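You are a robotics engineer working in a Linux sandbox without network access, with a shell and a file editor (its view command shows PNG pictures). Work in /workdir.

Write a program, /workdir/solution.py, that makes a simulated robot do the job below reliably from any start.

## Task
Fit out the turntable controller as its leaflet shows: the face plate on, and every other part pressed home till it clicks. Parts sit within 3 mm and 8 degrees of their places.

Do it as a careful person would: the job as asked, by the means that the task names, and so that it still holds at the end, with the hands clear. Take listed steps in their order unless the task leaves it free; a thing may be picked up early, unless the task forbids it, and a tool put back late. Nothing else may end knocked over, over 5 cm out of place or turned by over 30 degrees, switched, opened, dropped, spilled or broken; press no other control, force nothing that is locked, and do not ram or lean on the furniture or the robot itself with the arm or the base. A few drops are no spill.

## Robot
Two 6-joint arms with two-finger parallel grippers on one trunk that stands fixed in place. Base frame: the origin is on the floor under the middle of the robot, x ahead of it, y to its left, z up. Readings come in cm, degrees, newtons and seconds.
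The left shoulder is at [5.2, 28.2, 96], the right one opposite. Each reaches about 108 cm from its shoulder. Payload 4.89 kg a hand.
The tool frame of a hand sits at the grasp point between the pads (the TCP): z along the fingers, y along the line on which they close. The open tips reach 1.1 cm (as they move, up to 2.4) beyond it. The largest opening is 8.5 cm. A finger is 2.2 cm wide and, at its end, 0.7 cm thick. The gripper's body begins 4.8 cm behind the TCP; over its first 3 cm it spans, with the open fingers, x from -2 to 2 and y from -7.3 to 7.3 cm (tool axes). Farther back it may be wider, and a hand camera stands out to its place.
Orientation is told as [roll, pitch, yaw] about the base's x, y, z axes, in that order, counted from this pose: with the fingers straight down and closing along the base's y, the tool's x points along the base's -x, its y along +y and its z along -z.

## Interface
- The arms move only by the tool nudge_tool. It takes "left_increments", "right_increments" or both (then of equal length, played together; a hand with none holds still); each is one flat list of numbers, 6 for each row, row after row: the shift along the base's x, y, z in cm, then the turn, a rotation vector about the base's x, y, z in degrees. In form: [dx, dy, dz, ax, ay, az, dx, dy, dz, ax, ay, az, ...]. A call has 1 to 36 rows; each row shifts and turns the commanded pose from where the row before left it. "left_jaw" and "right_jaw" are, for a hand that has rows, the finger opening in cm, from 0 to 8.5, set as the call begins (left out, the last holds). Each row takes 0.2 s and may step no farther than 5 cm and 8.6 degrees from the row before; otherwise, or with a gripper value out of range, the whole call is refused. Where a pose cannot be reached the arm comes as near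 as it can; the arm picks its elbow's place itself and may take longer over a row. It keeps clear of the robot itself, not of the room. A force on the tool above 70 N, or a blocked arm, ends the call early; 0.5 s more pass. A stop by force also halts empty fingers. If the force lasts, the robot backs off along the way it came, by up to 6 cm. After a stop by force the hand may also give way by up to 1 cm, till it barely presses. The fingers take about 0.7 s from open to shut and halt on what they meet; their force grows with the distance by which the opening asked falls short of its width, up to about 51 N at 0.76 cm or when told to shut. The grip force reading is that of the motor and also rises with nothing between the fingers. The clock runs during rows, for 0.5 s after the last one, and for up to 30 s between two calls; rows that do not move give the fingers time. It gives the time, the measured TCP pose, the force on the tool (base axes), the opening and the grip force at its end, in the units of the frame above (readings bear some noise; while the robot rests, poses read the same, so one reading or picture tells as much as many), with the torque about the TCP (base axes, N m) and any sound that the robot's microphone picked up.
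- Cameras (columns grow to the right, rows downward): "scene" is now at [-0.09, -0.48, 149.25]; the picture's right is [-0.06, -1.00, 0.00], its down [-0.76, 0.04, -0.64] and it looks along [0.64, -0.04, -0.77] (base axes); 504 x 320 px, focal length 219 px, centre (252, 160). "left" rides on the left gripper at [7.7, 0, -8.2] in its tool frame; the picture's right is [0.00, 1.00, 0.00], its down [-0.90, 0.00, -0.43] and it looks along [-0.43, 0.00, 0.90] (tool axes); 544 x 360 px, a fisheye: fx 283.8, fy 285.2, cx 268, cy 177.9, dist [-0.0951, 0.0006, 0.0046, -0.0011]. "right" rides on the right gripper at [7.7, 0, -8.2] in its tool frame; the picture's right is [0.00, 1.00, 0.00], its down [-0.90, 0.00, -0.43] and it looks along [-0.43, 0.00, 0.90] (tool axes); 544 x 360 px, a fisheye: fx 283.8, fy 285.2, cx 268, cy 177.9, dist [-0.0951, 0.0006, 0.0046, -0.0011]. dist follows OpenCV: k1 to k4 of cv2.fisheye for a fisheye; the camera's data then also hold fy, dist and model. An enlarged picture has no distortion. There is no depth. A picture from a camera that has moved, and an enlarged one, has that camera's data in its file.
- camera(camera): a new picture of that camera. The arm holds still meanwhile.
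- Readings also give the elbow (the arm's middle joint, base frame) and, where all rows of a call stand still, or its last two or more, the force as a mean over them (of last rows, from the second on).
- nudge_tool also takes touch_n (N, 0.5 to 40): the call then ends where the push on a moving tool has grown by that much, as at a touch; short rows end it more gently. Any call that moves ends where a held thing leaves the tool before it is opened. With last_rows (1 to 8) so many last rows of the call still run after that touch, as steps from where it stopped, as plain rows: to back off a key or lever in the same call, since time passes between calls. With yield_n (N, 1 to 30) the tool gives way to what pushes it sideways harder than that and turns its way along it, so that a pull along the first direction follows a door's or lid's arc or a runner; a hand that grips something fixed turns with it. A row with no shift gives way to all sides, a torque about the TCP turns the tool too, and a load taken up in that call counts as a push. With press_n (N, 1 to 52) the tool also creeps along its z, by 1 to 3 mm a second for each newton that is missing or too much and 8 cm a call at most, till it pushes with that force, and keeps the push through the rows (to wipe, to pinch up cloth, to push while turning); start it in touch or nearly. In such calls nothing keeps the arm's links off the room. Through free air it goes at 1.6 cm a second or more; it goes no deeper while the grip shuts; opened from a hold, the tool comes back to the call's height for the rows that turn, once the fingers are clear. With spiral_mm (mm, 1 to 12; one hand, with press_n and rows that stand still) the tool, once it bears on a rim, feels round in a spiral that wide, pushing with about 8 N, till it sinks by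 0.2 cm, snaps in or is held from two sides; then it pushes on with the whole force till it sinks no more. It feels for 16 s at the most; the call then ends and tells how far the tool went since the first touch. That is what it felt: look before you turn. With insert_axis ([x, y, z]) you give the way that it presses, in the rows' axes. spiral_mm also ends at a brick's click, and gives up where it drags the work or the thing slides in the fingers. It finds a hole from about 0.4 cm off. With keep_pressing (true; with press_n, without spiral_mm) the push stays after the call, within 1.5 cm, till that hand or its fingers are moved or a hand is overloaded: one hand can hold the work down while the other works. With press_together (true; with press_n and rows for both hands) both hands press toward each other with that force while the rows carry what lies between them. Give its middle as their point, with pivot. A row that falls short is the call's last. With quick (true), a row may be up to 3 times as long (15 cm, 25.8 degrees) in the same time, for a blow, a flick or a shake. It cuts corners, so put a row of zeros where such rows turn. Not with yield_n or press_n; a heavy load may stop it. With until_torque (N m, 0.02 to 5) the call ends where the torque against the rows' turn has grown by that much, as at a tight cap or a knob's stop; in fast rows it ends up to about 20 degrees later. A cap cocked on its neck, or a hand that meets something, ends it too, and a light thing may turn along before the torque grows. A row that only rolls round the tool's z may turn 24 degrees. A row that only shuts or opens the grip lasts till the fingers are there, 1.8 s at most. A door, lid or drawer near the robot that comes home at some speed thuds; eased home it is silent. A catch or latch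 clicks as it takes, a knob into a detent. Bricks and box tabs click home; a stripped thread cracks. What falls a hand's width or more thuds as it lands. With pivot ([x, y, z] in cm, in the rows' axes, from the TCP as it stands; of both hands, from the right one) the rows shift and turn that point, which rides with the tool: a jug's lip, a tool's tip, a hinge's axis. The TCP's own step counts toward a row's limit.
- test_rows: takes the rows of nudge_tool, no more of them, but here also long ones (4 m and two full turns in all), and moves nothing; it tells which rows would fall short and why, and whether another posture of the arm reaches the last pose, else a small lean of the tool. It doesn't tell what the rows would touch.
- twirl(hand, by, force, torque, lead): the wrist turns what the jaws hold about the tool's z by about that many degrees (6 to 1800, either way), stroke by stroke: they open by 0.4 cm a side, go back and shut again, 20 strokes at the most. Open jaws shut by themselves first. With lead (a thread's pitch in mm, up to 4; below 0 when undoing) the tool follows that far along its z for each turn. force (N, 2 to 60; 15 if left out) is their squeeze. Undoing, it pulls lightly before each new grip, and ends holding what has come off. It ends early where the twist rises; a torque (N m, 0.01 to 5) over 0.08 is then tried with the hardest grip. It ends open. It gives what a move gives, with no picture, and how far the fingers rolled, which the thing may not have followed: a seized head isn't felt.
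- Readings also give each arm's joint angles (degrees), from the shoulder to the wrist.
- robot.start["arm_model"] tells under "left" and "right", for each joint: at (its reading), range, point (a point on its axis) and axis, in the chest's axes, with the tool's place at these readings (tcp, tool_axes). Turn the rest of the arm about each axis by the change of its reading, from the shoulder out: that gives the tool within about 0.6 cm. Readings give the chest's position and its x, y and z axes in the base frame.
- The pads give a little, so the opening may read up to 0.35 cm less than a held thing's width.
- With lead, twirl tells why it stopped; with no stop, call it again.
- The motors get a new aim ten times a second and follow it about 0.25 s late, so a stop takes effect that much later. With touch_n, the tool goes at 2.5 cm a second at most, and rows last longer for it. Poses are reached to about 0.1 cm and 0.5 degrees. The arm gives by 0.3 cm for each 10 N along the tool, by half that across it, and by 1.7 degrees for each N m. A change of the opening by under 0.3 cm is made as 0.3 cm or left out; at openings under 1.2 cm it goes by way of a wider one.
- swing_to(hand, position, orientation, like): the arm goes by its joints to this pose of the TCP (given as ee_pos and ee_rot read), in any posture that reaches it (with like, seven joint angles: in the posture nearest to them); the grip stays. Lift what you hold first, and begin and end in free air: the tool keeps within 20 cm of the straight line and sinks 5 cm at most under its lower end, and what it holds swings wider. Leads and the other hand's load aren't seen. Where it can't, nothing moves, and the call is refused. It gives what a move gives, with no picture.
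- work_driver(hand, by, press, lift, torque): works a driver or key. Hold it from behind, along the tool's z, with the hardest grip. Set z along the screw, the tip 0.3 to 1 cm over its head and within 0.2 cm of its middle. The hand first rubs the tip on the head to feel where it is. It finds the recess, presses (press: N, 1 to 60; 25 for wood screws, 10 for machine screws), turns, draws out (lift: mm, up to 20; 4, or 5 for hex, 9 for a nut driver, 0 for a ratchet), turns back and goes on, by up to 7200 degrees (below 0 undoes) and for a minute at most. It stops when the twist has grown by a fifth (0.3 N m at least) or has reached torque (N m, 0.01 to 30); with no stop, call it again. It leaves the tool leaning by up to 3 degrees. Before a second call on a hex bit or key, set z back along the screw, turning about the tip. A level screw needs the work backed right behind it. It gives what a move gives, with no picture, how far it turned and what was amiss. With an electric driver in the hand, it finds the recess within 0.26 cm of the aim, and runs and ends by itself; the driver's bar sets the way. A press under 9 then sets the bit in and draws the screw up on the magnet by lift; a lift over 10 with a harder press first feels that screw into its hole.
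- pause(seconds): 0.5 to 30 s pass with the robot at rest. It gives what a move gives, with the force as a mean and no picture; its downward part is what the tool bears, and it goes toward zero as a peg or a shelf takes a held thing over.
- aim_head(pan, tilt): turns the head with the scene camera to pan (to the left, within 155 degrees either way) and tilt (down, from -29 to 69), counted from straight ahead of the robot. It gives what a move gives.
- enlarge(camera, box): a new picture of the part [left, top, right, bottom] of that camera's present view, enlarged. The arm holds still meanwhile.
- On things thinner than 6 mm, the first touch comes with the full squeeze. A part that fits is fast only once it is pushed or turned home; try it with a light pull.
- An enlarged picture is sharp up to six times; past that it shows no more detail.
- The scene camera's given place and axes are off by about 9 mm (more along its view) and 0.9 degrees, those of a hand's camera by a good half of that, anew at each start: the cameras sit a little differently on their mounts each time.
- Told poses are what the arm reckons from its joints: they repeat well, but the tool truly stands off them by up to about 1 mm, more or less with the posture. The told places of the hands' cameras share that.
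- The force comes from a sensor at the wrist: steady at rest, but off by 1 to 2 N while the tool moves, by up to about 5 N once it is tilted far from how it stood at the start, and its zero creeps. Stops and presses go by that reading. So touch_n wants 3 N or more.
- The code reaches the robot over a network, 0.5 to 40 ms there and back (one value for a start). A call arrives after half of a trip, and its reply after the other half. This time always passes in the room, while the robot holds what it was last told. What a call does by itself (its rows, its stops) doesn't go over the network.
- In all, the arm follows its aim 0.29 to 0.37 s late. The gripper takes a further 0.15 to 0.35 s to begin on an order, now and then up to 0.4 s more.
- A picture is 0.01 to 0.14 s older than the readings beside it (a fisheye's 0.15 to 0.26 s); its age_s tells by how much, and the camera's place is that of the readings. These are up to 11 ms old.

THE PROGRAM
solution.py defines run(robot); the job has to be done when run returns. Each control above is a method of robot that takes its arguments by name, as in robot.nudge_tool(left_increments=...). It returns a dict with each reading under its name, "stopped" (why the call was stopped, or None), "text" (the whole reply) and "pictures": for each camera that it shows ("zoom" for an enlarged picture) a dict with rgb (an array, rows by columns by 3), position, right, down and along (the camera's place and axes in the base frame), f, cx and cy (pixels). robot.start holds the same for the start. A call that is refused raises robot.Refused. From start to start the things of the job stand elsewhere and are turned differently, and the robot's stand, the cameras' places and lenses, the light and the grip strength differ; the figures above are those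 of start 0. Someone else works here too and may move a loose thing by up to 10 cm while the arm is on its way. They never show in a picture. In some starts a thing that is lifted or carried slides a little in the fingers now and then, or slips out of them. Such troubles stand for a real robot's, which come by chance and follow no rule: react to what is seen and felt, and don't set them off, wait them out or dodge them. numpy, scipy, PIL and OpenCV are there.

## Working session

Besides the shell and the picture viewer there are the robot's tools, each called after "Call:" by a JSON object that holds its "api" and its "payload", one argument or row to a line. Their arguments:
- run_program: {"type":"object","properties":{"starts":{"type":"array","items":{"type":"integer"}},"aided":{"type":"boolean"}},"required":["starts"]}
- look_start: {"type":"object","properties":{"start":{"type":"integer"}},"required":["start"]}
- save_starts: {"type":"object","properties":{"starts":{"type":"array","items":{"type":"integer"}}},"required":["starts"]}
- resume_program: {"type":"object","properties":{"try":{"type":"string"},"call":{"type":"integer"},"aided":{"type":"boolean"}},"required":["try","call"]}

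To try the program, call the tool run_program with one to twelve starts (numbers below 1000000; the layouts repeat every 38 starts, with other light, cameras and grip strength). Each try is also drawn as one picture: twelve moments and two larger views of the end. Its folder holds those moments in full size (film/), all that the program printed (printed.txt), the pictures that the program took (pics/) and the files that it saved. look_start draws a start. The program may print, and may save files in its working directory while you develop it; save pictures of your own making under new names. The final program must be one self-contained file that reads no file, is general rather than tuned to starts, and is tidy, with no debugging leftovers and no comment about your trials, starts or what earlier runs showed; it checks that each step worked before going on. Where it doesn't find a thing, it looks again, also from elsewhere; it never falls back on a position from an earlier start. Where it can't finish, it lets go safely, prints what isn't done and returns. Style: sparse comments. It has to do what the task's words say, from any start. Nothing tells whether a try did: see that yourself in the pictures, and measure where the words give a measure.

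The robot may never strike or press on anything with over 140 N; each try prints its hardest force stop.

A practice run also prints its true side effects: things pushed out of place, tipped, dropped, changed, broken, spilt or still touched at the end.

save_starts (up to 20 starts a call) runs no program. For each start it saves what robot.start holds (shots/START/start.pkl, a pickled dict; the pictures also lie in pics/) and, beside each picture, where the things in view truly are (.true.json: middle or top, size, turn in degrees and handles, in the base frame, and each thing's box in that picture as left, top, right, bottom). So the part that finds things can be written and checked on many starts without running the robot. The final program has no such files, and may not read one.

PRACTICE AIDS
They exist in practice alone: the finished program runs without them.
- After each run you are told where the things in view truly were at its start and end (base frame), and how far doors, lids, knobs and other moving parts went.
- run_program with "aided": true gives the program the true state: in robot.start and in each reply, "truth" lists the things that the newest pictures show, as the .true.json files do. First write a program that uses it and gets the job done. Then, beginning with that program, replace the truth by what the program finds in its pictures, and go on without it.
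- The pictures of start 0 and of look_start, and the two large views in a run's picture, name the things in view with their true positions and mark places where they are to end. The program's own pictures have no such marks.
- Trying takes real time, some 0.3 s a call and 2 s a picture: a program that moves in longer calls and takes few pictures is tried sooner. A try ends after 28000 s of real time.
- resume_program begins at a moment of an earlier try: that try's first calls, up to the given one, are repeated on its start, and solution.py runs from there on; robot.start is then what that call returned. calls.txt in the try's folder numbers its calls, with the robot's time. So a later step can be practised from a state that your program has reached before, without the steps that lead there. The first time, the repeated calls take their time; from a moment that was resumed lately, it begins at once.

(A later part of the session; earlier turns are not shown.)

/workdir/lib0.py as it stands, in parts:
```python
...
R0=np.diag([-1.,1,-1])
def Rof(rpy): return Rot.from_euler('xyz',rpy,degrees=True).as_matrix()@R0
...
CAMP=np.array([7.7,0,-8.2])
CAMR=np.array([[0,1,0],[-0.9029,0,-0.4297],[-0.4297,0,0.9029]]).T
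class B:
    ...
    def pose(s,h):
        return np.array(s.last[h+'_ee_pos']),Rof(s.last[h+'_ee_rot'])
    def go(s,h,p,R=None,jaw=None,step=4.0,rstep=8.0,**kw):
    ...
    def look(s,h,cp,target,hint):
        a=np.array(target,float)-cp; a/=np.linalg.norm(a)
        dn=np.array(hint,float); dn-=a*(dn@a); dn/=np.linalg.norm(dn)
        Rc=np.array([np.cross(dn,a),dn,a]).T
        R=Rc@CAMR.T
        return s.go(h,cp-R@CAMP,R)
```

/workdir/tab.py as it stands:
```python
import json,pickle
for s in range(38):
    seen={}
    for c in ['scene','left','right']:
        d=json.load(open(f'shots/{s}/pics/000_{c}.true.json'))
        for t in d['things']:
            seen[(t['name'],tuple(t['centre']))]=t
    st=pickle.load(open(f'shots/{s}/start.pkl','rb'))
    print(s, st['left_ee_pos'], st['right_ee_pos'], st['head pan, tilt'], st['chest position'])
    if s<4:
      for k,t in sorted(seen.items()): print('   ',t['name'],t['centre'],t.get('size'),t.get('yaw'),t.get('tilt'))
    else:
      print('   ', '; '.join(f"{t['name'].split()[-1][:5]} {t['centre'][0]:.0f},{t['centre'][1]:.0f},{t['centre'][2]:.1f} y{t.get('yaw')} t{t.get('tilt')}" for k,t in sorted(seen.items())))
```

Call:
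{"api": "run_program", "payload": {
  "starts": [0]
}}

```text
start 0: the program ran to its end; ended at 6 s after 15 calls; force stops 0; side effects: none; picture: runs/005_start0/film.png
truly, at the start (base frame, cm): controller chassis middle [71.8, -1.3, 78.0], turned 31.0 degrees; face plate middle [47.0, 1.8, 75.6], turned -45.0 degrees; orange relay middle [60.6, 16.9, 76.0], turned -80.0 degrees; fuse carrier middle [82.5, -22.9, 75.5], turned 15.0 degrees; fuse carrier middle [68.8, -25.3, 75.5], turned -143.0 degrees; short terminal plug middle [58.1, -10.5, 75.5], turned -25.0 degrees; long terminal plug middle [48.0, 15.0, 75.5], turned -125.0 degrees; timer module middle [78.9, -12.7, 75.6], turned -172.0 degrees; round capacitor middle [48.9, 8.6, 76.1], turned -30.0 degrees; fluted knob middle [74.2, -30.0, 75.7], turned -115.0 degrees; fluted knob middle [67.5, -20.1, 75.7], turned -134.0 degrees; red lamp lens middle [89.9, -8.2, 75.7], turned -78.0 degrees; purple cloth middle [66.5, 32.8, 75.6], its own corners [[59.0, 42.5, 74.1], [71.1, 37.0, 74.1], [66.6, 22.7, 74.1], [63.5, 23.4, 74.1]], 26% lying open; blue work board middle [67.2, -5.0, 74.4], turned -45.0 degrees; controller leaflet middle [99.9, 7.0, 87.3], turned -39.0 degrees
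truly, at the end (base frame, cm): controller chassis middle [71.8, -1.3, 78.0], turned 31.0 degrees; face plate middle [47.0, 1.8, 75.6], turned -45.0 degrees; orange relay middle [60.6, 16.9, 76.0], turned -80.0 degrees; fuse carrier middle [82.5, -22.9, 75.5], turned 15.0 degrees; fuse carrier middle [68.8, -25.3, 75.5], turned -143.0 degrees; short terminal plug middle [58.1, -10.5, 75.5], turned -25.0 degrees; long terminal plug middle [48.0, 15.0, 75.5], turned -125.0 degrees; timer module middle [78.9, -12.7, 75.6], turned -172.0 degrees; round capacitor middle [48.9, 8.6, 76.1], turned -30.0 degrees; fluted knob middle [74.2, -30.0, 75.7], turned -115.0 degrees; fluted knob middle [67.5, -20.1, 75.7], turned -134.0 degrees; red lamp lens middle [89.9, -8.2, 75.7], turned -78.0 degrees; controller leaflet middle [99.9, 7.0, 87.3], turned -39.0 degrees; purple cloth middle [66.5, 32.8, 75.6], its own corners [[59.0, 42.5, 74.1], [71.1, 37.0, 74.1], [66.6, 22.7, 74.1], [63.5, 23.4, 74.1]], 26% lying open; blue work board middle [67.2, -5.0, 74.4], turned -45.0 degrees
go right [ 65 -25 105] [0. 0. 0.] -> [64.99, -25.05, 104.96] [0.0, 0.0, 0.0] None 2.3 []
go right [ 86.46  -9.6  104.39] [  0.  -33.1  51. ] -> [86.45, -9.56, 104.41] [0.1, -33.2, 51.0] None 5.4 []
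t: 5.4
left_ee_pos: [67.45, 25.01, 105.9]
left_ee_rot: [0.0, 0.0, 0.0]
left_wrist_force: [0.2, 0.3, 0.1]
left_ft_torque: [-0.03, 0.02, 0.0]
left_opening: 8.52
left_gripper_force: 0.0
left_joint angles: [3.3, 18.7, 0.0, 80.3, 99.0, 90.0, 3.3]
left_elbow: [19.59, 40.5, 136.29]
right_ee_pos: [86.45, -9.56, 104.41]
right_ee_rot: [0.1, -33.2, 51.0]
right_wrist_force: [0.3, -0.1, 0.3]
right_ft_torque: [0.01, 0.05, 0.01]
right_opening: 8.52
right_gripper_force: 0.2
right_joint angles: [6.8, 39.3, 0.0, 63.1, 127.5, 67.5, -39.2]
right_elbow: [32.61, -38.1, 128.91]
right joints allow a turn about the tool's z of: [210.0, -130.0]
chest position: [0.01, 0.01, 96.0]
chest axes: [[1.0, 0.0, 0.0], [0.0, 1.0, 0.0], [0.0, 0.0, 1.0]]
head pan, tilt: [-3.3, 49.9]
```

```bash
cd /workdir; ls runs/005_start0/pics; cat runs/005_start0/calls.txt; cat runs/005_start0/pics/004_zoom.json; python3 -c "
import glob,cv2,numpy as np
fs=sorted(glob.glob('runs/005_start0/pics/*zoom.png'))
ims=[cv2.rotate(cv2.imread(f),cv2.ROTATE_180) for f in fs][::-1]
g=np.hstack([np.vstack(ims[i*3:i*3+3]) for i in range(4)])
cv2.imwrite('pics/m.png',g)
"
```

```text
000_left.json
000_left.png
000_right.json
000_right.png
000_scene.json
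000_scene.png
004_right.json
004_right.png
005_zoom.json
005_zoom.png
006_zoom.json
006_zoom.png
007_zoom.json
007_zoom.png
008_zoom.json
008_zoom.png
009_zoom.json
009_zoom.png
010_zoom.json
010_zoom.png
011_zoom.json
011_zoom.png
012_zoom.json
012_zoom.png
013_zoom.json
013_zoom.png
014_zoom.json
014_zoom.png
015_zoom.json
015_zoom.png
016_zoom.json
016_zoom.png
1 2.3 s nudge_tool
2 5.4 s nudge_tool
3 5.5 s camera
4 5.5 s enlarge
5 5.5 s enlarge
6 5.6 s enlarge
7 5.6 s enlarge
8 5.7 s enlarge
9 5.7 s enlarge
10 5.7 s enlarge
11 5.8 s enlarge
12 5.8 s enlarge
13 5.8 s enlarge
14 5.9 s enlarge
15 5.9 s enlargecat: runs/005_start0/pics/004_zoom.json: No such file or directory
```

View /workdir/pics/m.png

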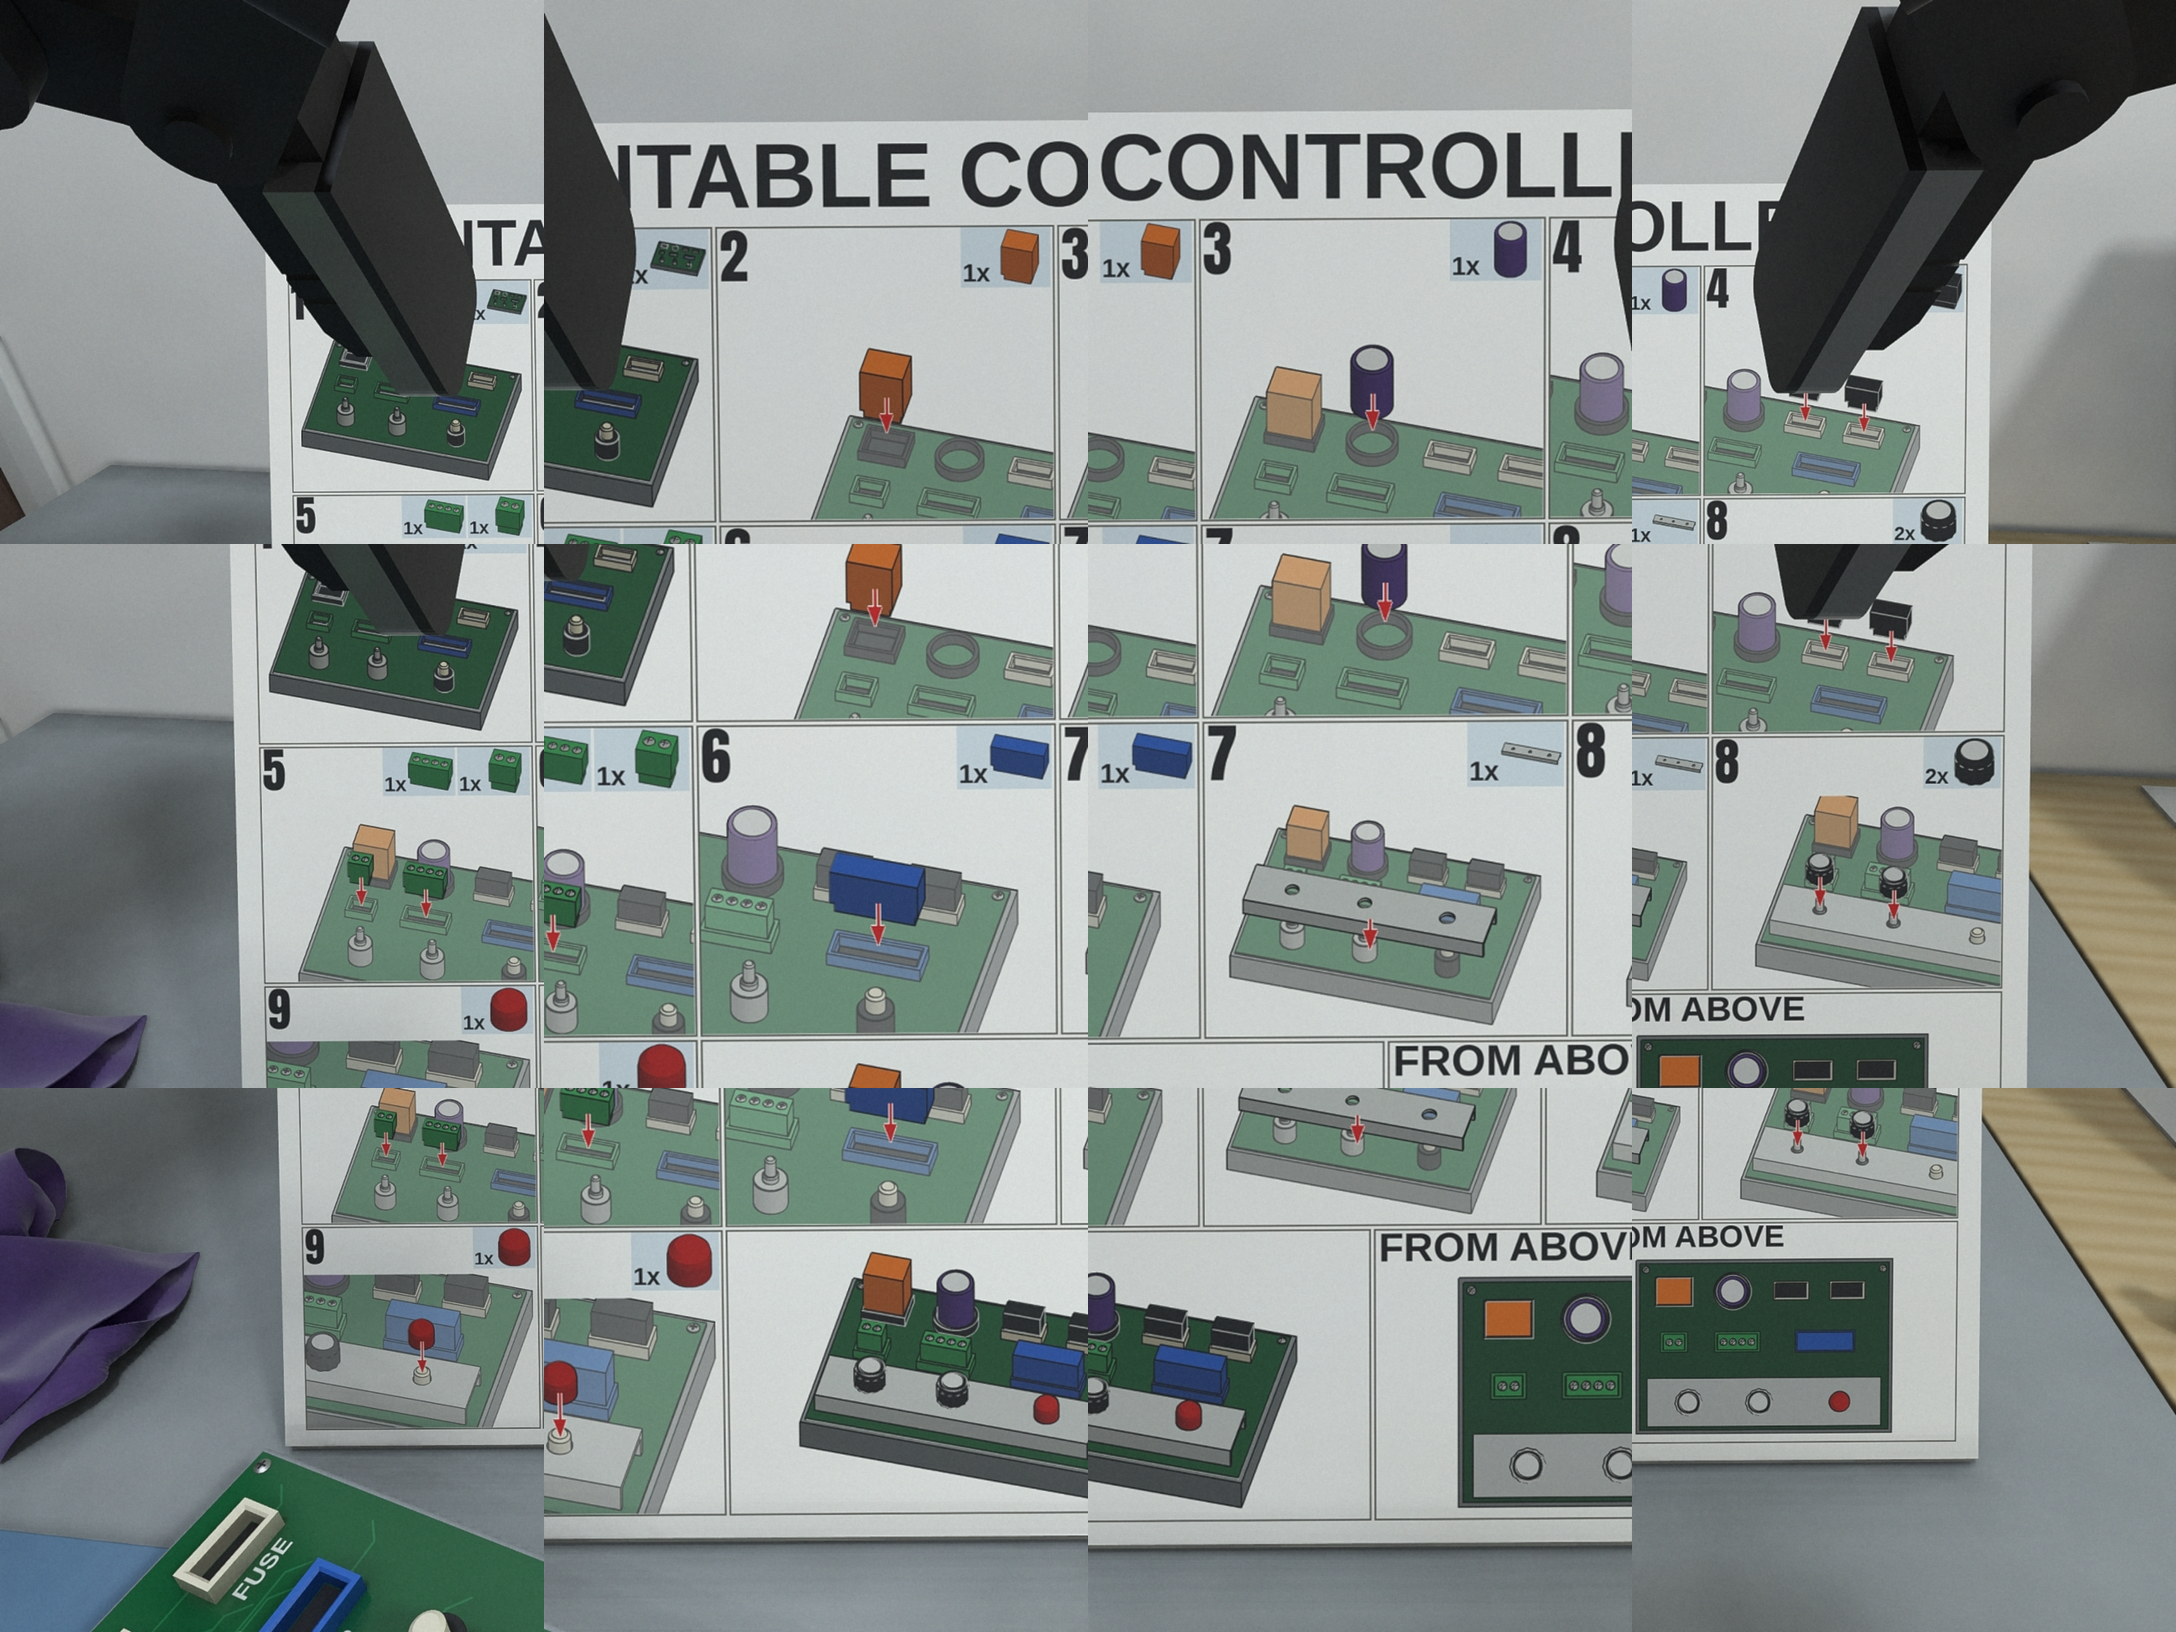

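```bash
cd /workdir; cat runs/005_start0/pics/005_zoom.json; echo; cat runs/005_start0/pics/009_zoom.json; echo; cat runs/005_start0/pics/004_right.json; echo; cat >> lib0.py <<'E'
    def camR(s,h):
        p,R=s.pose(h); return p+R@CAMP,R@CAMR
    def zoom(s,h,P,rad):
        c=s.r.start['pictures'][h]
        p,R=s.camR(h); q=R.T@(np.array(P,float)-p)
        r=np.hypot(q[0],q[1]); th=np.arctan2(r,q[2]); k=c['dist']
        td=th*(1+k[0]*th**2+k[1]*th**4+k[2]*th**6+k[3]*th**8)
        u=c['cx']+c['f']*td*q[0]/max(r,1e-9); v=c['cy']+c['fy']*td*q[1]/max(r,1e-9)
        w=c['f']*rad/np.linalg.norm(q)
        return s.r.enlarge(camera=h,box=[float(u-w),float(v-w),float(u+w),float(v+w)])
E
sed -i "s/^        print('go'.*/        if s.last['stopped'] or np.linalg.norm(s.pose(h)[0]-p)>0.2: print('go',h,np.round(p,2),np.round(rpy(R),1),'->',s.last[h+'_ee_pos'],s.last[h+'_ee_rot'],s.last['stopped'],s.last['t'])/" lib0.py
cat lib0.py > solution.py; cat >> solution.py <<'E'
def run(robot):
    b=B(robot)
    c=np.array([71.8,-1.3,78])
    b.go('left',[55,40,105])
    b.go('right',[65,-25,100])
    u=np.array([np.cos(np.radians(31)),np.sin(np.radians(31)),0]); v=np.array([-u[1],u[0],0]); z=np.array([0,0,1.])
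    b.look('right',c+24*z,c,u)
    robot.camera(camera='right')
    b.zoom('right',c,12)
    for a in (-5,5):
        for d in (-3.5,3.5):
            b.zoom('right',c+a*u+d*v,6)
    b.look('right',c+18*z-18*u,c,u)
    b.zoom('right',c,12)
    b.look('right',c+18*z-18*v,c,v)
    b.zoom('right',c,12)
    for a in (-5,5):
        for d in (-3.5,3.5):
            b.zoom('right',c+a*u+d*v,6)
    for P in ([78.9,-12.7,75.6],[82.5,-22.9,75.5],[68.8,-25.3,75.5],[74.2,-30,75.7],[67.5,-20.1,75.7],[58.1,-10.5,75.5],[89.9,-8.2,75.7]):
        P=np.array(P)
        b.go('right',P+[0,0,16],R0)
        b.zoom('right',P,3.2)
    b.go('right',[55,-35,100],R0)
    for P in ([60.6,16.9,76.0],[48.0,15.0,75.5],[48.9,8.6,76.1],[47,1.8,75.6]):
        P=np.array(P)
        b.go('left',P+[0,0,16],R0)
        b.zoom('left',P,3.2 if P[1]>2 else 10)
E
```

```text
{"position": [79.58, -18.03, 106.99], "right": [-0.7778, 0.6285, 0.0013], "down": [0.3279, 0.4039, 0.8541], "along": [0.5363, 0.6647, -0.5202], "f": 944.6, "cx": 741.1, "cy": 577.8, "age_s": 0.203}
{"position": [79.58, -18.04, 106.99], "right": [-0.7778, 0.6285, 0.0014], "down": [0.3279, 0.4039, 0.8541], "along": [0.5363, 0.6647, -0.5202], "f": 1338.5, "cx": 438.6, "cy": 286.5, "age_s": 0.22}
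{"position": [79.58, -18.03, 106.99], "right": [-0.7778, 0.6285, 0.0013], "down": [0.3279, 0.4039, 0.8541], "along": [0.5363, 0.6647, -0.5202], "f": 283.8, "cx": 268.0, "cy": 177.9, "fy": 285.2, "dist": [-0.0951, 0.0006, 0.0046, -0.0011], "model": "fisheye", "age_s": 0.207}
```

Call:
{"api": "run_program", "payload": {
  "starts": [0]
}}

```text
start 0: the program ran to its end; ended at 35 s after 40 calls; force stops 0; side effects: none; picture: runs/006_start0/film.png
truly, at the start (base frame, cm): controller chassis middle [71.8, -1.3, 78.0], turned 31.0 degrees; face plate middle [47.0, 1.8, 75.6], turned -45.0 degrees; orange relay middle [60.6, 16.9, 76.0], turned -80.0 degrees; fuse carrier middle [82.5, -22.9, 75.5], turned 15.0 degrees; fuse carrier middle [68.8, -25.3, 75.5], turned -143.0 degrees; short terminal plug middle [58.1, -10.5, 75.5], turned -25.0 degrees; long terminal plug middle [48.0, 15.0, 75.5], turned -125.0 degrees; timer module middle [78.9, -12.7, 75.6], turned -172.0 degrees; round capacitor middle [48.9, 8.6, 76.1], turned -30.0 degrees; fluted knob middle [74.2, -30.0, 75.7], turned -115.0 degrees; fluted knob middle [67.5, -20.1, 75.7], turned -134.0 degrees; red lamp lens middle [89.9, -8.2, 75.7], turned -78.0 degrees; purple cloth middle [66.5, 32.8, 75.6], its own corners [[59.0, 42.5, 74.1], [71.1, 37.0, 74.1], [66.6, 22.7, 74.1], [63.5, 23.4, 74.1]], 26% lying open; blue work board middle [67.2, -5.0, 74.4], turned -45.0 degrees; controller leaflet middle [99.9, 7.0, 87.3], turned -39.0 degrees
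truly, at the end (base frame, cm): controller chassis middle [71.8, -1.3, 78.0], turned 31.0 degrees; face plate middle [47.0, 1.8, 75.6], turned -45.0 degrees; orange relay middle [60.6, 16.9, 76.0], turned -80.0 degrees; fuse carrier middle [82.5, -22.9, 75.5], turned 15.0 degrees; fuse carrier middle [68.8, -25.3, 75.5], turned -143.0 degrees; short terminal plug middle [58.1, -10.5, 75.5], turned -25.0 degrees; long terminal plug middle [48.0, 15.0, 75.5], turned -125.0 degrees; timer module middle [78.9, -12.7, 75.6], turned -172.0 degrees; round capacitor middle [48.9, 8.6, 76.1], turned -30.0 degrees; fluted knob middle [74.2, -30.0, 75.7], turned -115.0 degrees; fluted knob middle [67.5, -20.1, 75.7], turned -134.0 degrees; red lamp lens middle [89.9, -8.2, 75.7], turned -78.0 degrees; blue work board middle [67.2, -5.0, 74.4], turned -45.0 degrees; purple cloth middle [66.5, 32.8, 75.6], its own corners [[59.0, 42.5, 74.1], [71.1, 37.0, 74.1], [66.6, 22.7, 74.1], [63.5, 23.4, 74.1]], 26% lying open
go right [74.74  0.47 91.29] [ 0.  25.5 31. ] -> [73.94, -1.3, 91.87] [-0.5, 23.5, 28.9] None 6.3
go right [89.9 -8.2 91.7] [0. 0. 0.] -> [89.79, -8.33, 91.49] [0.5, 0.1, 0.1] None 25.9
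```

```bash
cd /workdir; ls runs/006_start0/pics/*.png | wc -l; cat > mont.py <<'E'
import sys,cv2,numpy as np
def mont(ims,cols,size=None,out='/workdir/pics/m.png',labels=None):
    if size is None: size=(max(i.shape[1] for i in ims),max(i.shape[0] for i in ims))
    T=[]
    for k,i in enumerate(ims):
        s=min(size[0]/i.shape[1],size[1]/i.shape[0]); j=cv2.resize(i,(int(i.shape[1]*s),int(i.shape[0]*s)),interpolation=cv2.INTER_AREA if s<1 else cv2.INTER_LINEAR)
        t=np.zeros((size[1],size[0],3),np.uint8); t[:j.shape[0],:j.shape[1]]=j
        if labels: cv2.putText(t,str(labels[k]),(3,14),0,0.45,(0,255,255),1)
        T.append(t)
    while len(T)%cols: T.append(np.zeros_like(T[0]))
    cv2.imwrite(out,np.vstack([np.hstack(T[i:i+cols]) for i in range(0,len(T),cols)]))
if __name__=='__main__':
    cols=int(sys.argv[1]); w=int(sys.argv[2]); fs=sys.argv[3:]
    ims=[cv2.imread(f) for f in fs]
    mont(ims,cols,(w,int(w*ims[0].shape[0]/ims[0].shape[1])),labels=[f.split('/')[-1][:-4] for f in fs])
E
F=(runs/006_start0/pics/*zoom.png); echo ${F[@]##*/}; python3 mont.py 3 544 ${F[@]:0:3} ${F[@]:3:2} ${F[@]:6:1}
```

```text
26
006_zoom.png 007_zoom.png 008_zoom.png 009_zoom.png 010_zoom.png 012_zoom.png 015_zoom.png 016_zoom.png 017_zoom.png 018_zoom.png 019_zoom.png 021_zoom.png 024_zoom.png 026_zoom.png 028_zoom.png 030_zoom.png 033_zoom.png 035_zoom.png 039_zoom.png 041_zoom.png 043_zoom.png 046_zoom.png
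```

View /workdir/pics/m.png

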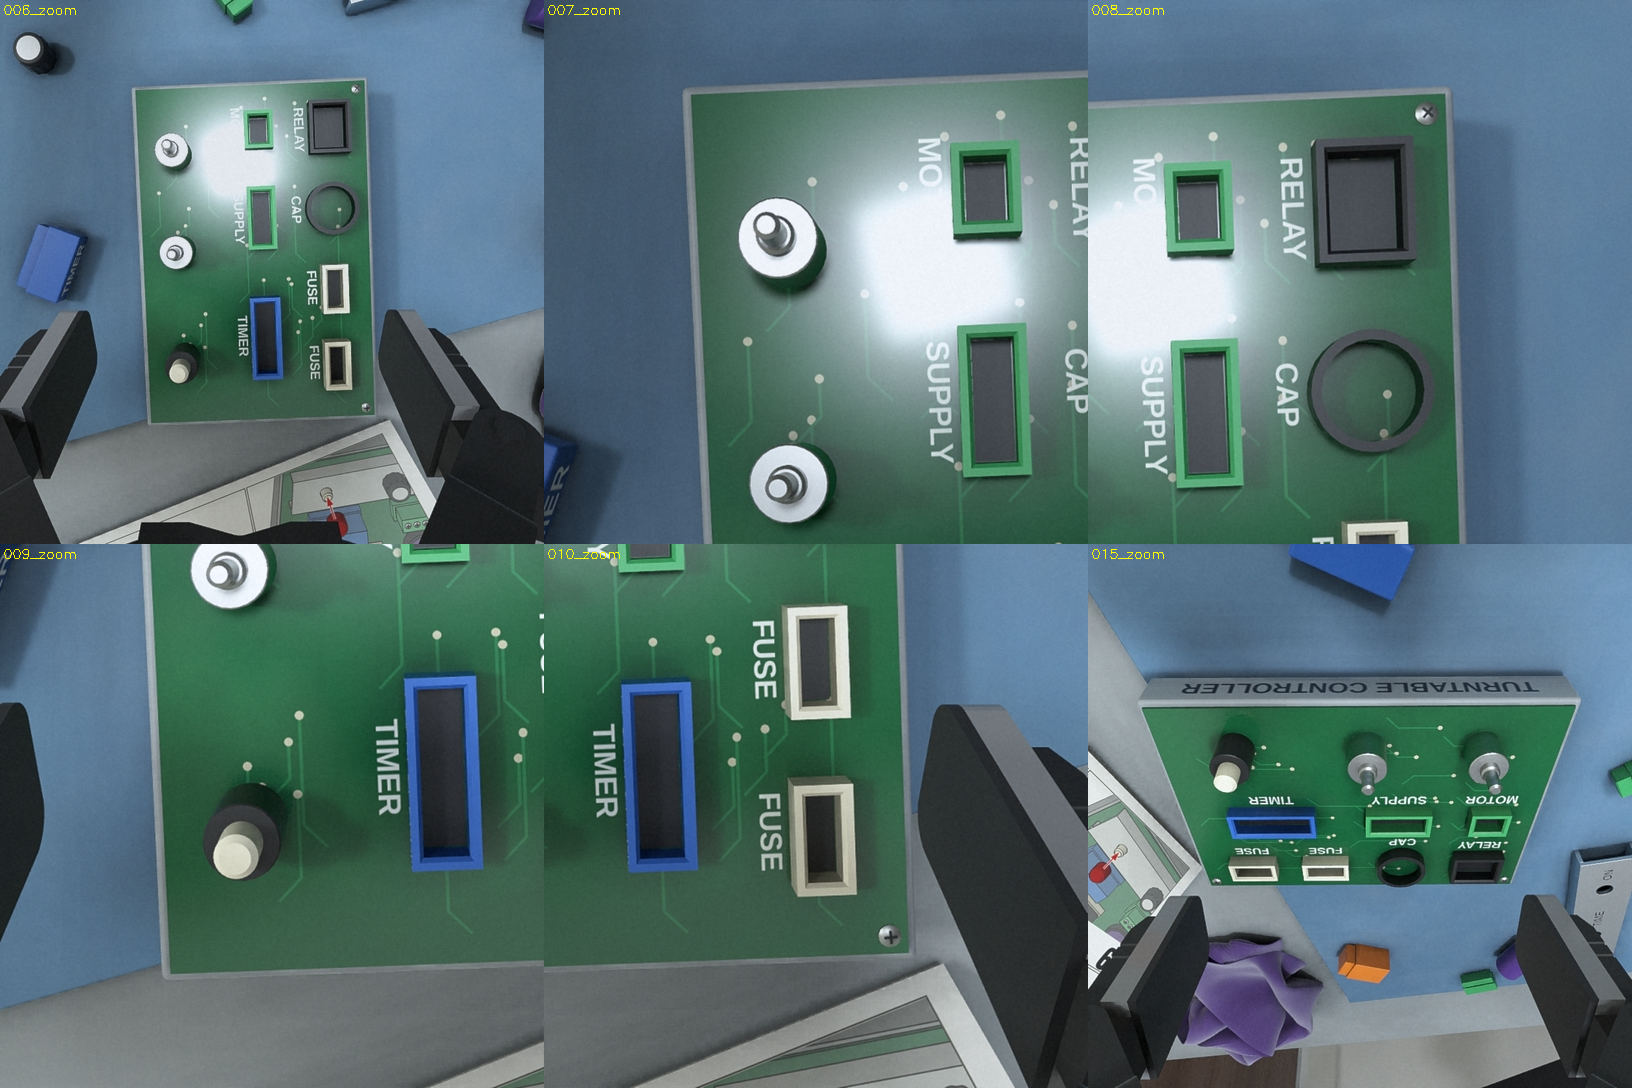

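```bash
cd /workdir; F=(runs/006_start0/pics/*zoom.png); python3 mont.py 4 440 ${F[@]:11:11} ${F[@]:7:1}
```

```text
(no output)
```

View /workdir/pics/m.png

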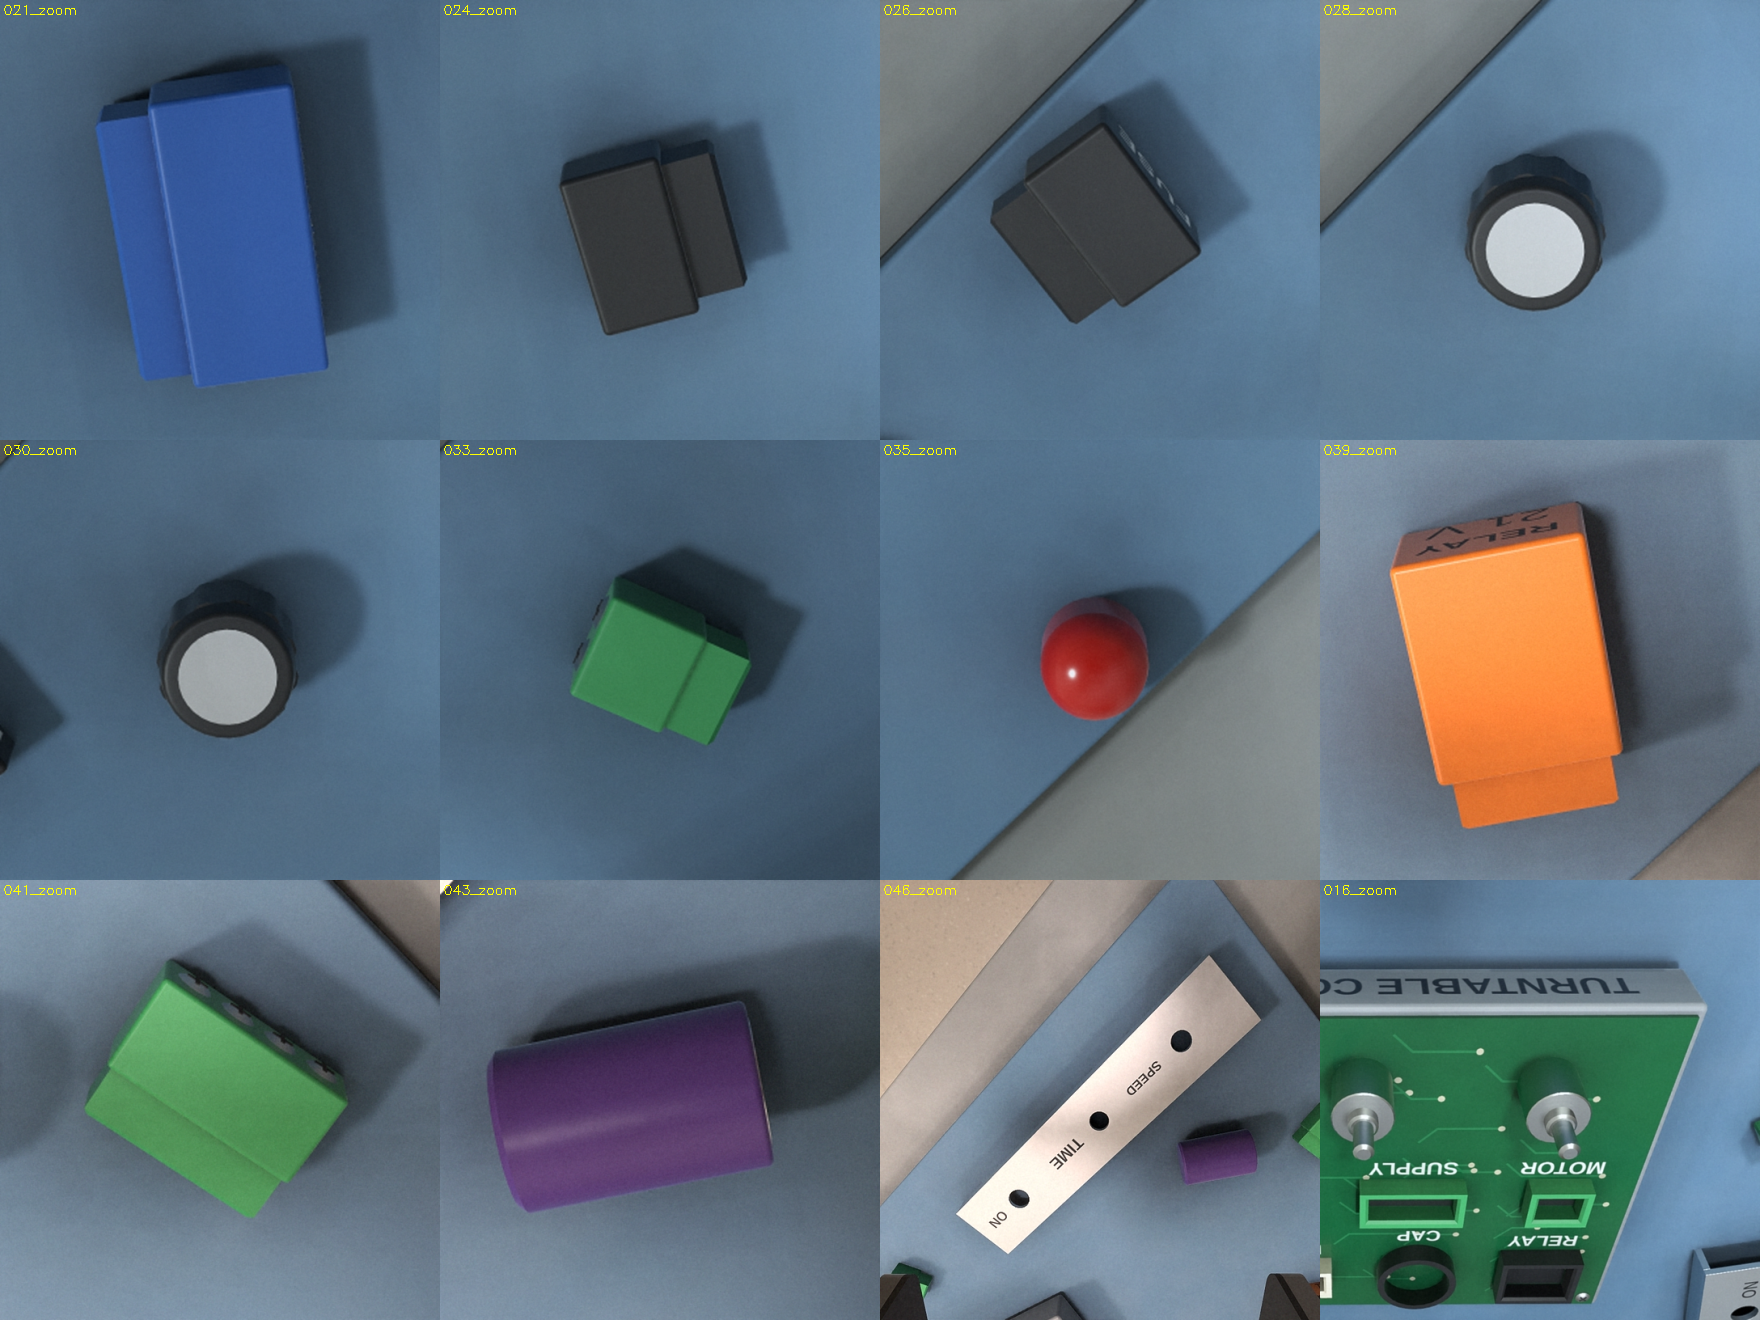

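```bash
cd /workdir
python3 - <<'E'
import pickle,numpy as np,cv2
from lib0 import *
np.set_printoptions(precision=3,suppress=True,linewidth=150)
A={'left':[],'right':[]}; ims=[]
for s in range(38):
    st=pickle.load(open(f'shots/{s}/start.pkl','rb'))
    for h in A:
        c=st['pictures'][h]; R=Rof(st[h+'_ee_rot']); p=np.array(st[h+'_ee_pos'])
        Rc=np.array([c['right'],c['down'],c['along']]).T
        A[h].append(list(R.T@(c['position']-p))+list(Rot.from_matrix(R.T@Rc@CAMR.T).as_rotvec(degrees=True))+[c['f'],c['fy'],c['cx'],c['cy'],st[h+'_opening']]+list(c['dist']))
    if s<8: ims.append(st['pictures']['right']['rgb'][200:,:,::-1])
for h in A: print(h,np.mean(A[h],0),np.std(A[h],0),sep='\n')
import mont; mont.mont(ims,2)
E
cat lib0.py > solution.py; cat >> solution.py <<'E'
def run(robot):
    import pickle
    log=[]
    def keep(r,tag): log.append((tag,r['pictures'],{k:v for k,v in b.last.items() if k not in('pictures','text')}))
    b=B(robot)
    print(robot.start['truth'] if isinstance(robot.start['truth'],list) else type(robot.start['truth']))
    Rz=lambda a:Rot.from_euler('z',a,degrees=True).as_matrix()
    Ry=lambda a:Rot.from_euler('y',a,degrees=True).as_matrix()
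    b.go('right',[45,-35,105]); b.go('left',[50,10,108])
    # the left hand seen from the right camera
    b.look('right',np.array([50,-22,113.]),[50,10,113],[0,0,1])
    for yaw,jaw in((0,8.5),(0,1.5),(-90,1.5),(-90,4.0),(-90,8.5)):
        b.go('left',[50,10,108],Rz(yaw)@R0,jaw=jaw); b.last=robot.pause(seconds=1)
        keep(b.zoom('right',[50,10,114],13),'hand')
    keep(robot.camera(camera='right'),'arm')
    keep(robot.camera(camera='scene'),'arm')
    b.go('left',[45,35,105],R0); b.go('right',[50,-20,105],R0)
    c=np.array([65.1,0,77.5])
    b.go('right',[68,-16,92],Rz(-45)@R0)
    for jaw in (8.5,6,4,2.5,1.2,0,8.5):
        b.go('right',[68,-16,92],jaw=jaw); b.last=robot.pause(seconds=1.5)
        keep(robot.enlarge(camera='right',box=[110,170,430,360]),'fingers')
    for h,yaws in(('right',(45,135,-45,-120,0)),('left',(45,-45,-135,120))):
        for yaw in yaws:
            for tilt in (0,-25):
                R=Rz(yaw)@Ry(tilt)@R0
                Rc=R@CAMR
                b.go(h,c-27*Rc[:,2]-R@CAMP,R)
                keep(b.zoom(h,c,11),'chassis')
                if tilt==0 or yaw==45:
                  for s in(-1,1): keep(b.zoom(h,c+s*5*np.array([.707,-.707,0]),6.5),'chassis')
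        b.go(h,[45,-35 if h=='right' else 35,105],R0)
    pickle.dump(log,open('log.pkl','wb'))
E
```

```text
left
[  7.685  -0.006  -8.179   0.009  -0.032   0.007 283.8   285.2   268.    177.9     8.518  -0.095   0.001   0.005  -0.001]
[0.052 0.046 0.031 0.057 0.058 0.057 0.    0.    0.    0.    0.009 0.    0.    0.    0.   ]
right
[  7.686   0.008  -8.104   0.011  -0.036   0.005 283.8   285.2   268.    177.9     8.518  -0.095   0.001   0.005  -0.001]
[0.018 0.022 0.014 0.063 0.071 0.056 0.    0.    0.    0.    0.009 0.    0.    0.    0.   ]
```

View /workdir/pics/m.png

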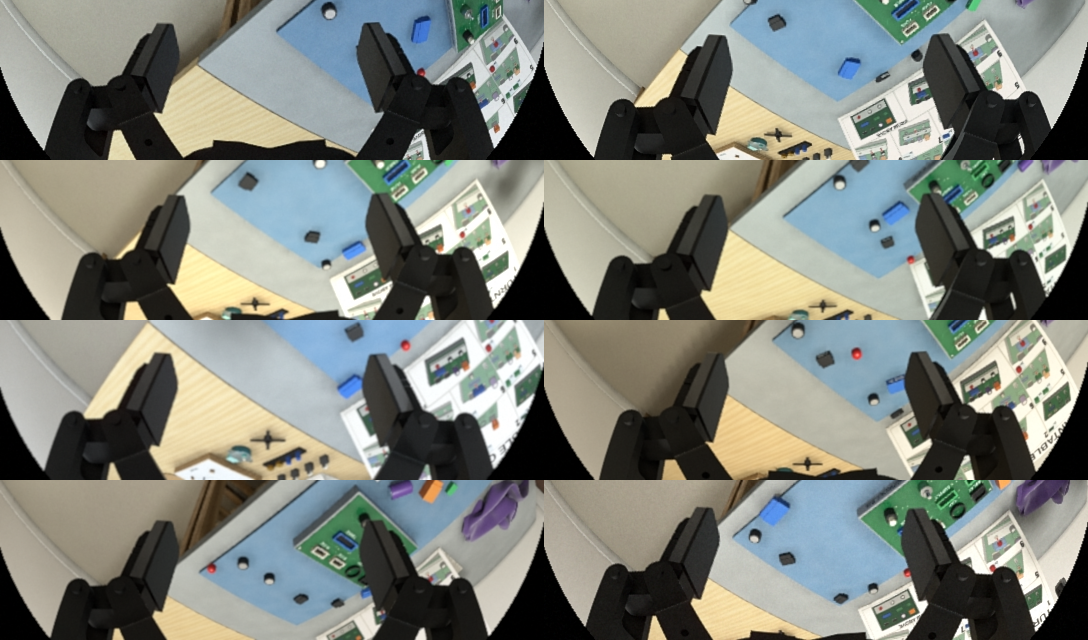

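Call:
{"api": "run_program", "payload": {
  "starts": [1],
  "aided": true
}}

```text
start 1: the program ran to its end; ended at 101 s after 104 calls; force stops 0; side effects: none; picture: runs/007_start1/film.png
truly, at the start (base frame, cm): controller chassis middle [65.1, 0.0, 78.0], turned -45.0 degrees; face plate middle [43.5, 5.3, 75.6], turned -45.0 degrees; orange relay middle [54.2, 18.5, 76.0], turned 180.0 degrees; fuse carrier middle [88.0, -3.8, 75.3], turned -94.0 degrees; fuse carrier middle [73.4, -24.8, 75.5], turned 118.0 degrees; short terminal plug middle [49.8, 20.6, 75.5], turned -48.0 degrees; long terminal plug middle [69.8, 12.8, 75.5], turned -17.0 degrees; timer module middle [84.3, -11.3, 75.6], turned 161.0 degrees; round capacitor middle [56.8, 11.4, 76.1], turned -67.0 degrees; fluted knob middle [82.5, 3.0, 75.1], turned -49.0 degrees; fluted knob middle [68.8, -29.1, 75.3], turned -27.0 degrees; red lamp lens middle [65.1, -17.6, 75.7], turned 139.0 degrees; purple cloth middle [62.9, 36.4, 75.6], its own corners [[55.4, 46.1, 74.1], [67.6, 40.6, 74.1], [63.1, 26.2, 74.1], [59.9, 26.9, 74.1]], 26% lying open; blue work board middle [63.6, -1.4, 74.4], turned -45.0 degrees
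truly, at the end (base frame, cm): controller chassis middle [65.1, 0.0, 78.0], turned -45.0 degrees; face plate middle [43.5, 5.3, 75.6], turned -45.0 degrees; orange relay middle [54.2, 18.5, 76.0], turned 180.0 degrees; fuse carrier middle [88.0, -3.8, 75.3], turned -94.0 degrees; fuse carrier middle [73.4, -24.8, 75.5], turned 118.0 degrees; short terminal plug middle [49.8, 20.6, 75.5], turned -48.0 degrees; long terminal plug middle [69.8, 12.8, 75.5], turned -17.0 degrees; timer module middle [84.3, -11.3, 75.6], turned 161.0 degrees; round capacitor middle [56.8, 11.4, 76.1], turned -67.0 degrees; fluted knob middle [82.5, 3.0, 75.1], turned -49.0 degrees; fluted knob middle [68.8, -29.1, 75.3], turned -27.0 degrees; red lamp lens middle [65.1, -17.6, 75.7], turned 139.0 degrees; blue work board middle [63.6, -1.4, 74.4], turned -45.0 degrees; controller leaflet middle [96.2, 9.7, 87.3], turned -47.0 degrees; purple cloth middle [62.9, 36.4, 75.6], its own corners [[55.4, 46.1, 74.1], [67.6, 40.6, 74.1], [63.1, 26.2, 74.1], [59.9, 26.9, 74.1]], 26% lying open
[{'name': 'controller chassis', 'centre': [65.1, 0.0, 78.0], 'size': [21.0, 14.4, 6.2], 'yaw': -45.0, 'tilt': 0, 'foot_top_z': [74.9, 81.0]}, {'name': 'face plate', 'centre': [43.5, 5.3, 75.6], 'size': [19.2, 4.0, 1.5], 'yaw': -45.0, 'tilt': 0, 'foot_top_z': [74.9, 76.4]}, {'name': 'orange relay', 'centre': [54.2, 18.5, 76.0], 'size': [2.8, 2.2, 4.2], 'yaw': 180.0, 'tilt': 90, 'foot_top_z': [74.9, 77.1]}, {'name': 'fuse carrier', 'centre': [88.0, -3.8, 75.3], 'size': [2.6, 1.2, 2.4], 'yaw': -94.0, 'tilt': 70, 'foot_top_z': [73.7, 76.8]}, {'name': 'fuse carrier', 'centre': [73.4, -24.8, 75.5], 'size': [2.6, 1.2, 2.4], 'yaw': 118.0, 'tilt': 90, 'foot_top_z': [74.9, 76.1]}, {'name': 'short terminal plug', 'centre':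 [49.8, 20.6, 75.5], 'size': [1.7, 1.3, 2.4], 'yaw': -48.0, 'tilt': 90, 'foot_top_z': [74.9, 76.2]}, {'name': 'long terminal plug', 'centre': [69.8, 12.8, 75.5], 'size': [3.2, 1.3, 2.4], 'yaw': -17.0, 'tilt': 90, 'foot_top_z': [74.9, 76.2]}, {'name': 'timer module', 'centre': [84.3, -11.3, 75.6], 'size': [4.6, 1.5, 3.0], 'yaw': 161.0, 'tilt': 90, 'foot_top_z': [74.9, 76.4]}, {'name': 'round capacitor', 'centre': [56.8, 11.4, 76.1], 'size': [2.5, 2.5, 3.9], 'yaw': -67.0, 'tilt': 90, 'foot_top_z': [74.9, 77.4]}, {'name': 'fluted knob', 'centre': [82.5, 3.0, 75.1], 'size': [2.2, 2.2, 1.6], 'yaw': -49.0, 'tilt': 90, 'foot_top_z': [73.7, 76.4]}, {'name': 'fluted knob', 'centre': [68.8, -29.1, 75.3], 'size': [2.2, 2.2, 1.6], 'yaw': -27.0, 'tilt': 33, 'foot_top_z': [73.8, 76.7]}, {'name': 'red lamp lens', 'centre': [65.1, -17.6, 75.7], 'size': [1.7, 1.7, 1.6], 'yaw': 139.0, 'tilt': 0, 'foot_top_z': [74.9, 76.5]}, {'name': 'purple cloth', 'centre': [62.9, 36.4, 75.6], 'corners': [[64.4, 23.2, 74.1], [72.3, 29.2, 74.3], [60.8, 49.6, 74.5], [55.0, 49.0, 74.7]], 'top_z': 80.1, 'own_corners': [[55.4, 46.1, 74.1], [67.6, 40.6, 74.1], [63.1, 26.2, 74.1], [59.9, 26.9, 74.1]], 'lies_open': 0.26}, {'name': 'blue work board', 'centre': [63.6, -1.4, 74.4], 'size': [62.0, 30.0, 0.9], 'yaw': -45.0, 'tilt': 0, 'foot_top_z': [74.0, 74.9]}]
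go right [70.29  8.98 90.51] [   0.  -25. -120.] -> [69.79, 8.24, 90.91] [0.2, -21.4, -119.8] None 75.0
go left [67.05 -3.38 93.68] [  0.   0. 120.] -> [69.26, 1.17, 92.34] [6.0, -10.0, 164.0] None 99.4
go left [70.29 -8.98 90.51] [  0. -25. 120.] -> [69.26, 0.86, 92.34] [5.6, -10.5, 164.1] None 100.3
go left [ 45  35 105] [0. 0. 0.] -> [69.14, 0.87, 92.36] [5.3, -10.6, 163.8] None 101.3
```

```bash
cd /workdir; ls -la runs/007_start1 | head; python3 - <<'E'
import pickle,numpy as np,cv2,mont
L=pickle.load(open('runs/007_start1/log.pkl','rb'))
ims=[list(p.values())[0]['rgb'][::-1,::-1,::-1] if k!=6 else list(p.values())[0]['rgb'][:,:,::-1] for k,(t,p,r) in enumerate(L) if t in('hand','arm')]
ims=[np.clip(255*(i/255.)**0.6,0,255).astype(np.uint8) for i in ims]
mont.mont([ims[0],ims[1],ims[2],ims[3],ims[4],ims[5]],3)
for t,p,r in L[:14]:
    c=list(p.values())[0]; print(t,c['rgb'].shape,c['f'],c['cx'],c['cy'],r['left_opening'],r['right_opening'])
E
```

```text
total 47924
drwxr-xr-x 4 agent agent     4096 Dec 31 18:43 .
drwxr-xr-x 7 agent agent     4096 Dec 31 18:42 ..
-rw-r--r-- 1 agent agent     1953 Jan  1  1970 calls.txt
drwxr-xr-x 2 agent agent     4096 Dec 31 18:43 film
-rw-r--r-- 1 agent agent  1674710 Jan  1  1970 film.png
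-rw-r--r-- 1 agent agent 47368452 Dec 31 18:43 log.pkl
drwxr-xr-x 2 agent agent     4096 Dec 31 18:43 pics
-rw-r--r-- 1 agent agent     2451 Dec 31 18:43 printed.txt
-rw-r--r-- 1 agent agent     3666 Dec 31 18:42 solution.py
hand (544, 544, 3) 564.6 269.9 250.1 8.51 8.51
hand (544, 544, 3) 564.6 269.9 250.1 1.47 8.51
hand (544, 544, 3) 564.6 269.7 250.1 1.47 8.51
hand (544, 544, 3) 564.6 269.7 250.1 4.0 8.51
hand (544, 544, 3) 564.3 269.8 250.1 8.51 8.51
arm (360, 544, 3) 283.8 268.0 177.9 8.51 8.51
arm (320, 504, 3) 201.9 252.0 160.0 8.51 8.51
fingers (544, 544, 3) 310.1 266.5 121.8 8.51 8.51
fingers (544, 544, 3) 310.1 266.5 121.8 8.51 6.05
fingers (544, 544, 3) 310.1 266.5 121.8 8.51 4.03
fingers (544, 544, 3) 310.1 266.5 121.8 8.51 2.53
fingers (544, 544, 3) 310.1 266.5 121.8 8.51 1.25
fingers (544, 544, 3) 310.1 266.5 121.8 8.51 0.0
fingers (544, 544, 3) 310.1 266.5 121.8 8.51 8.51
```

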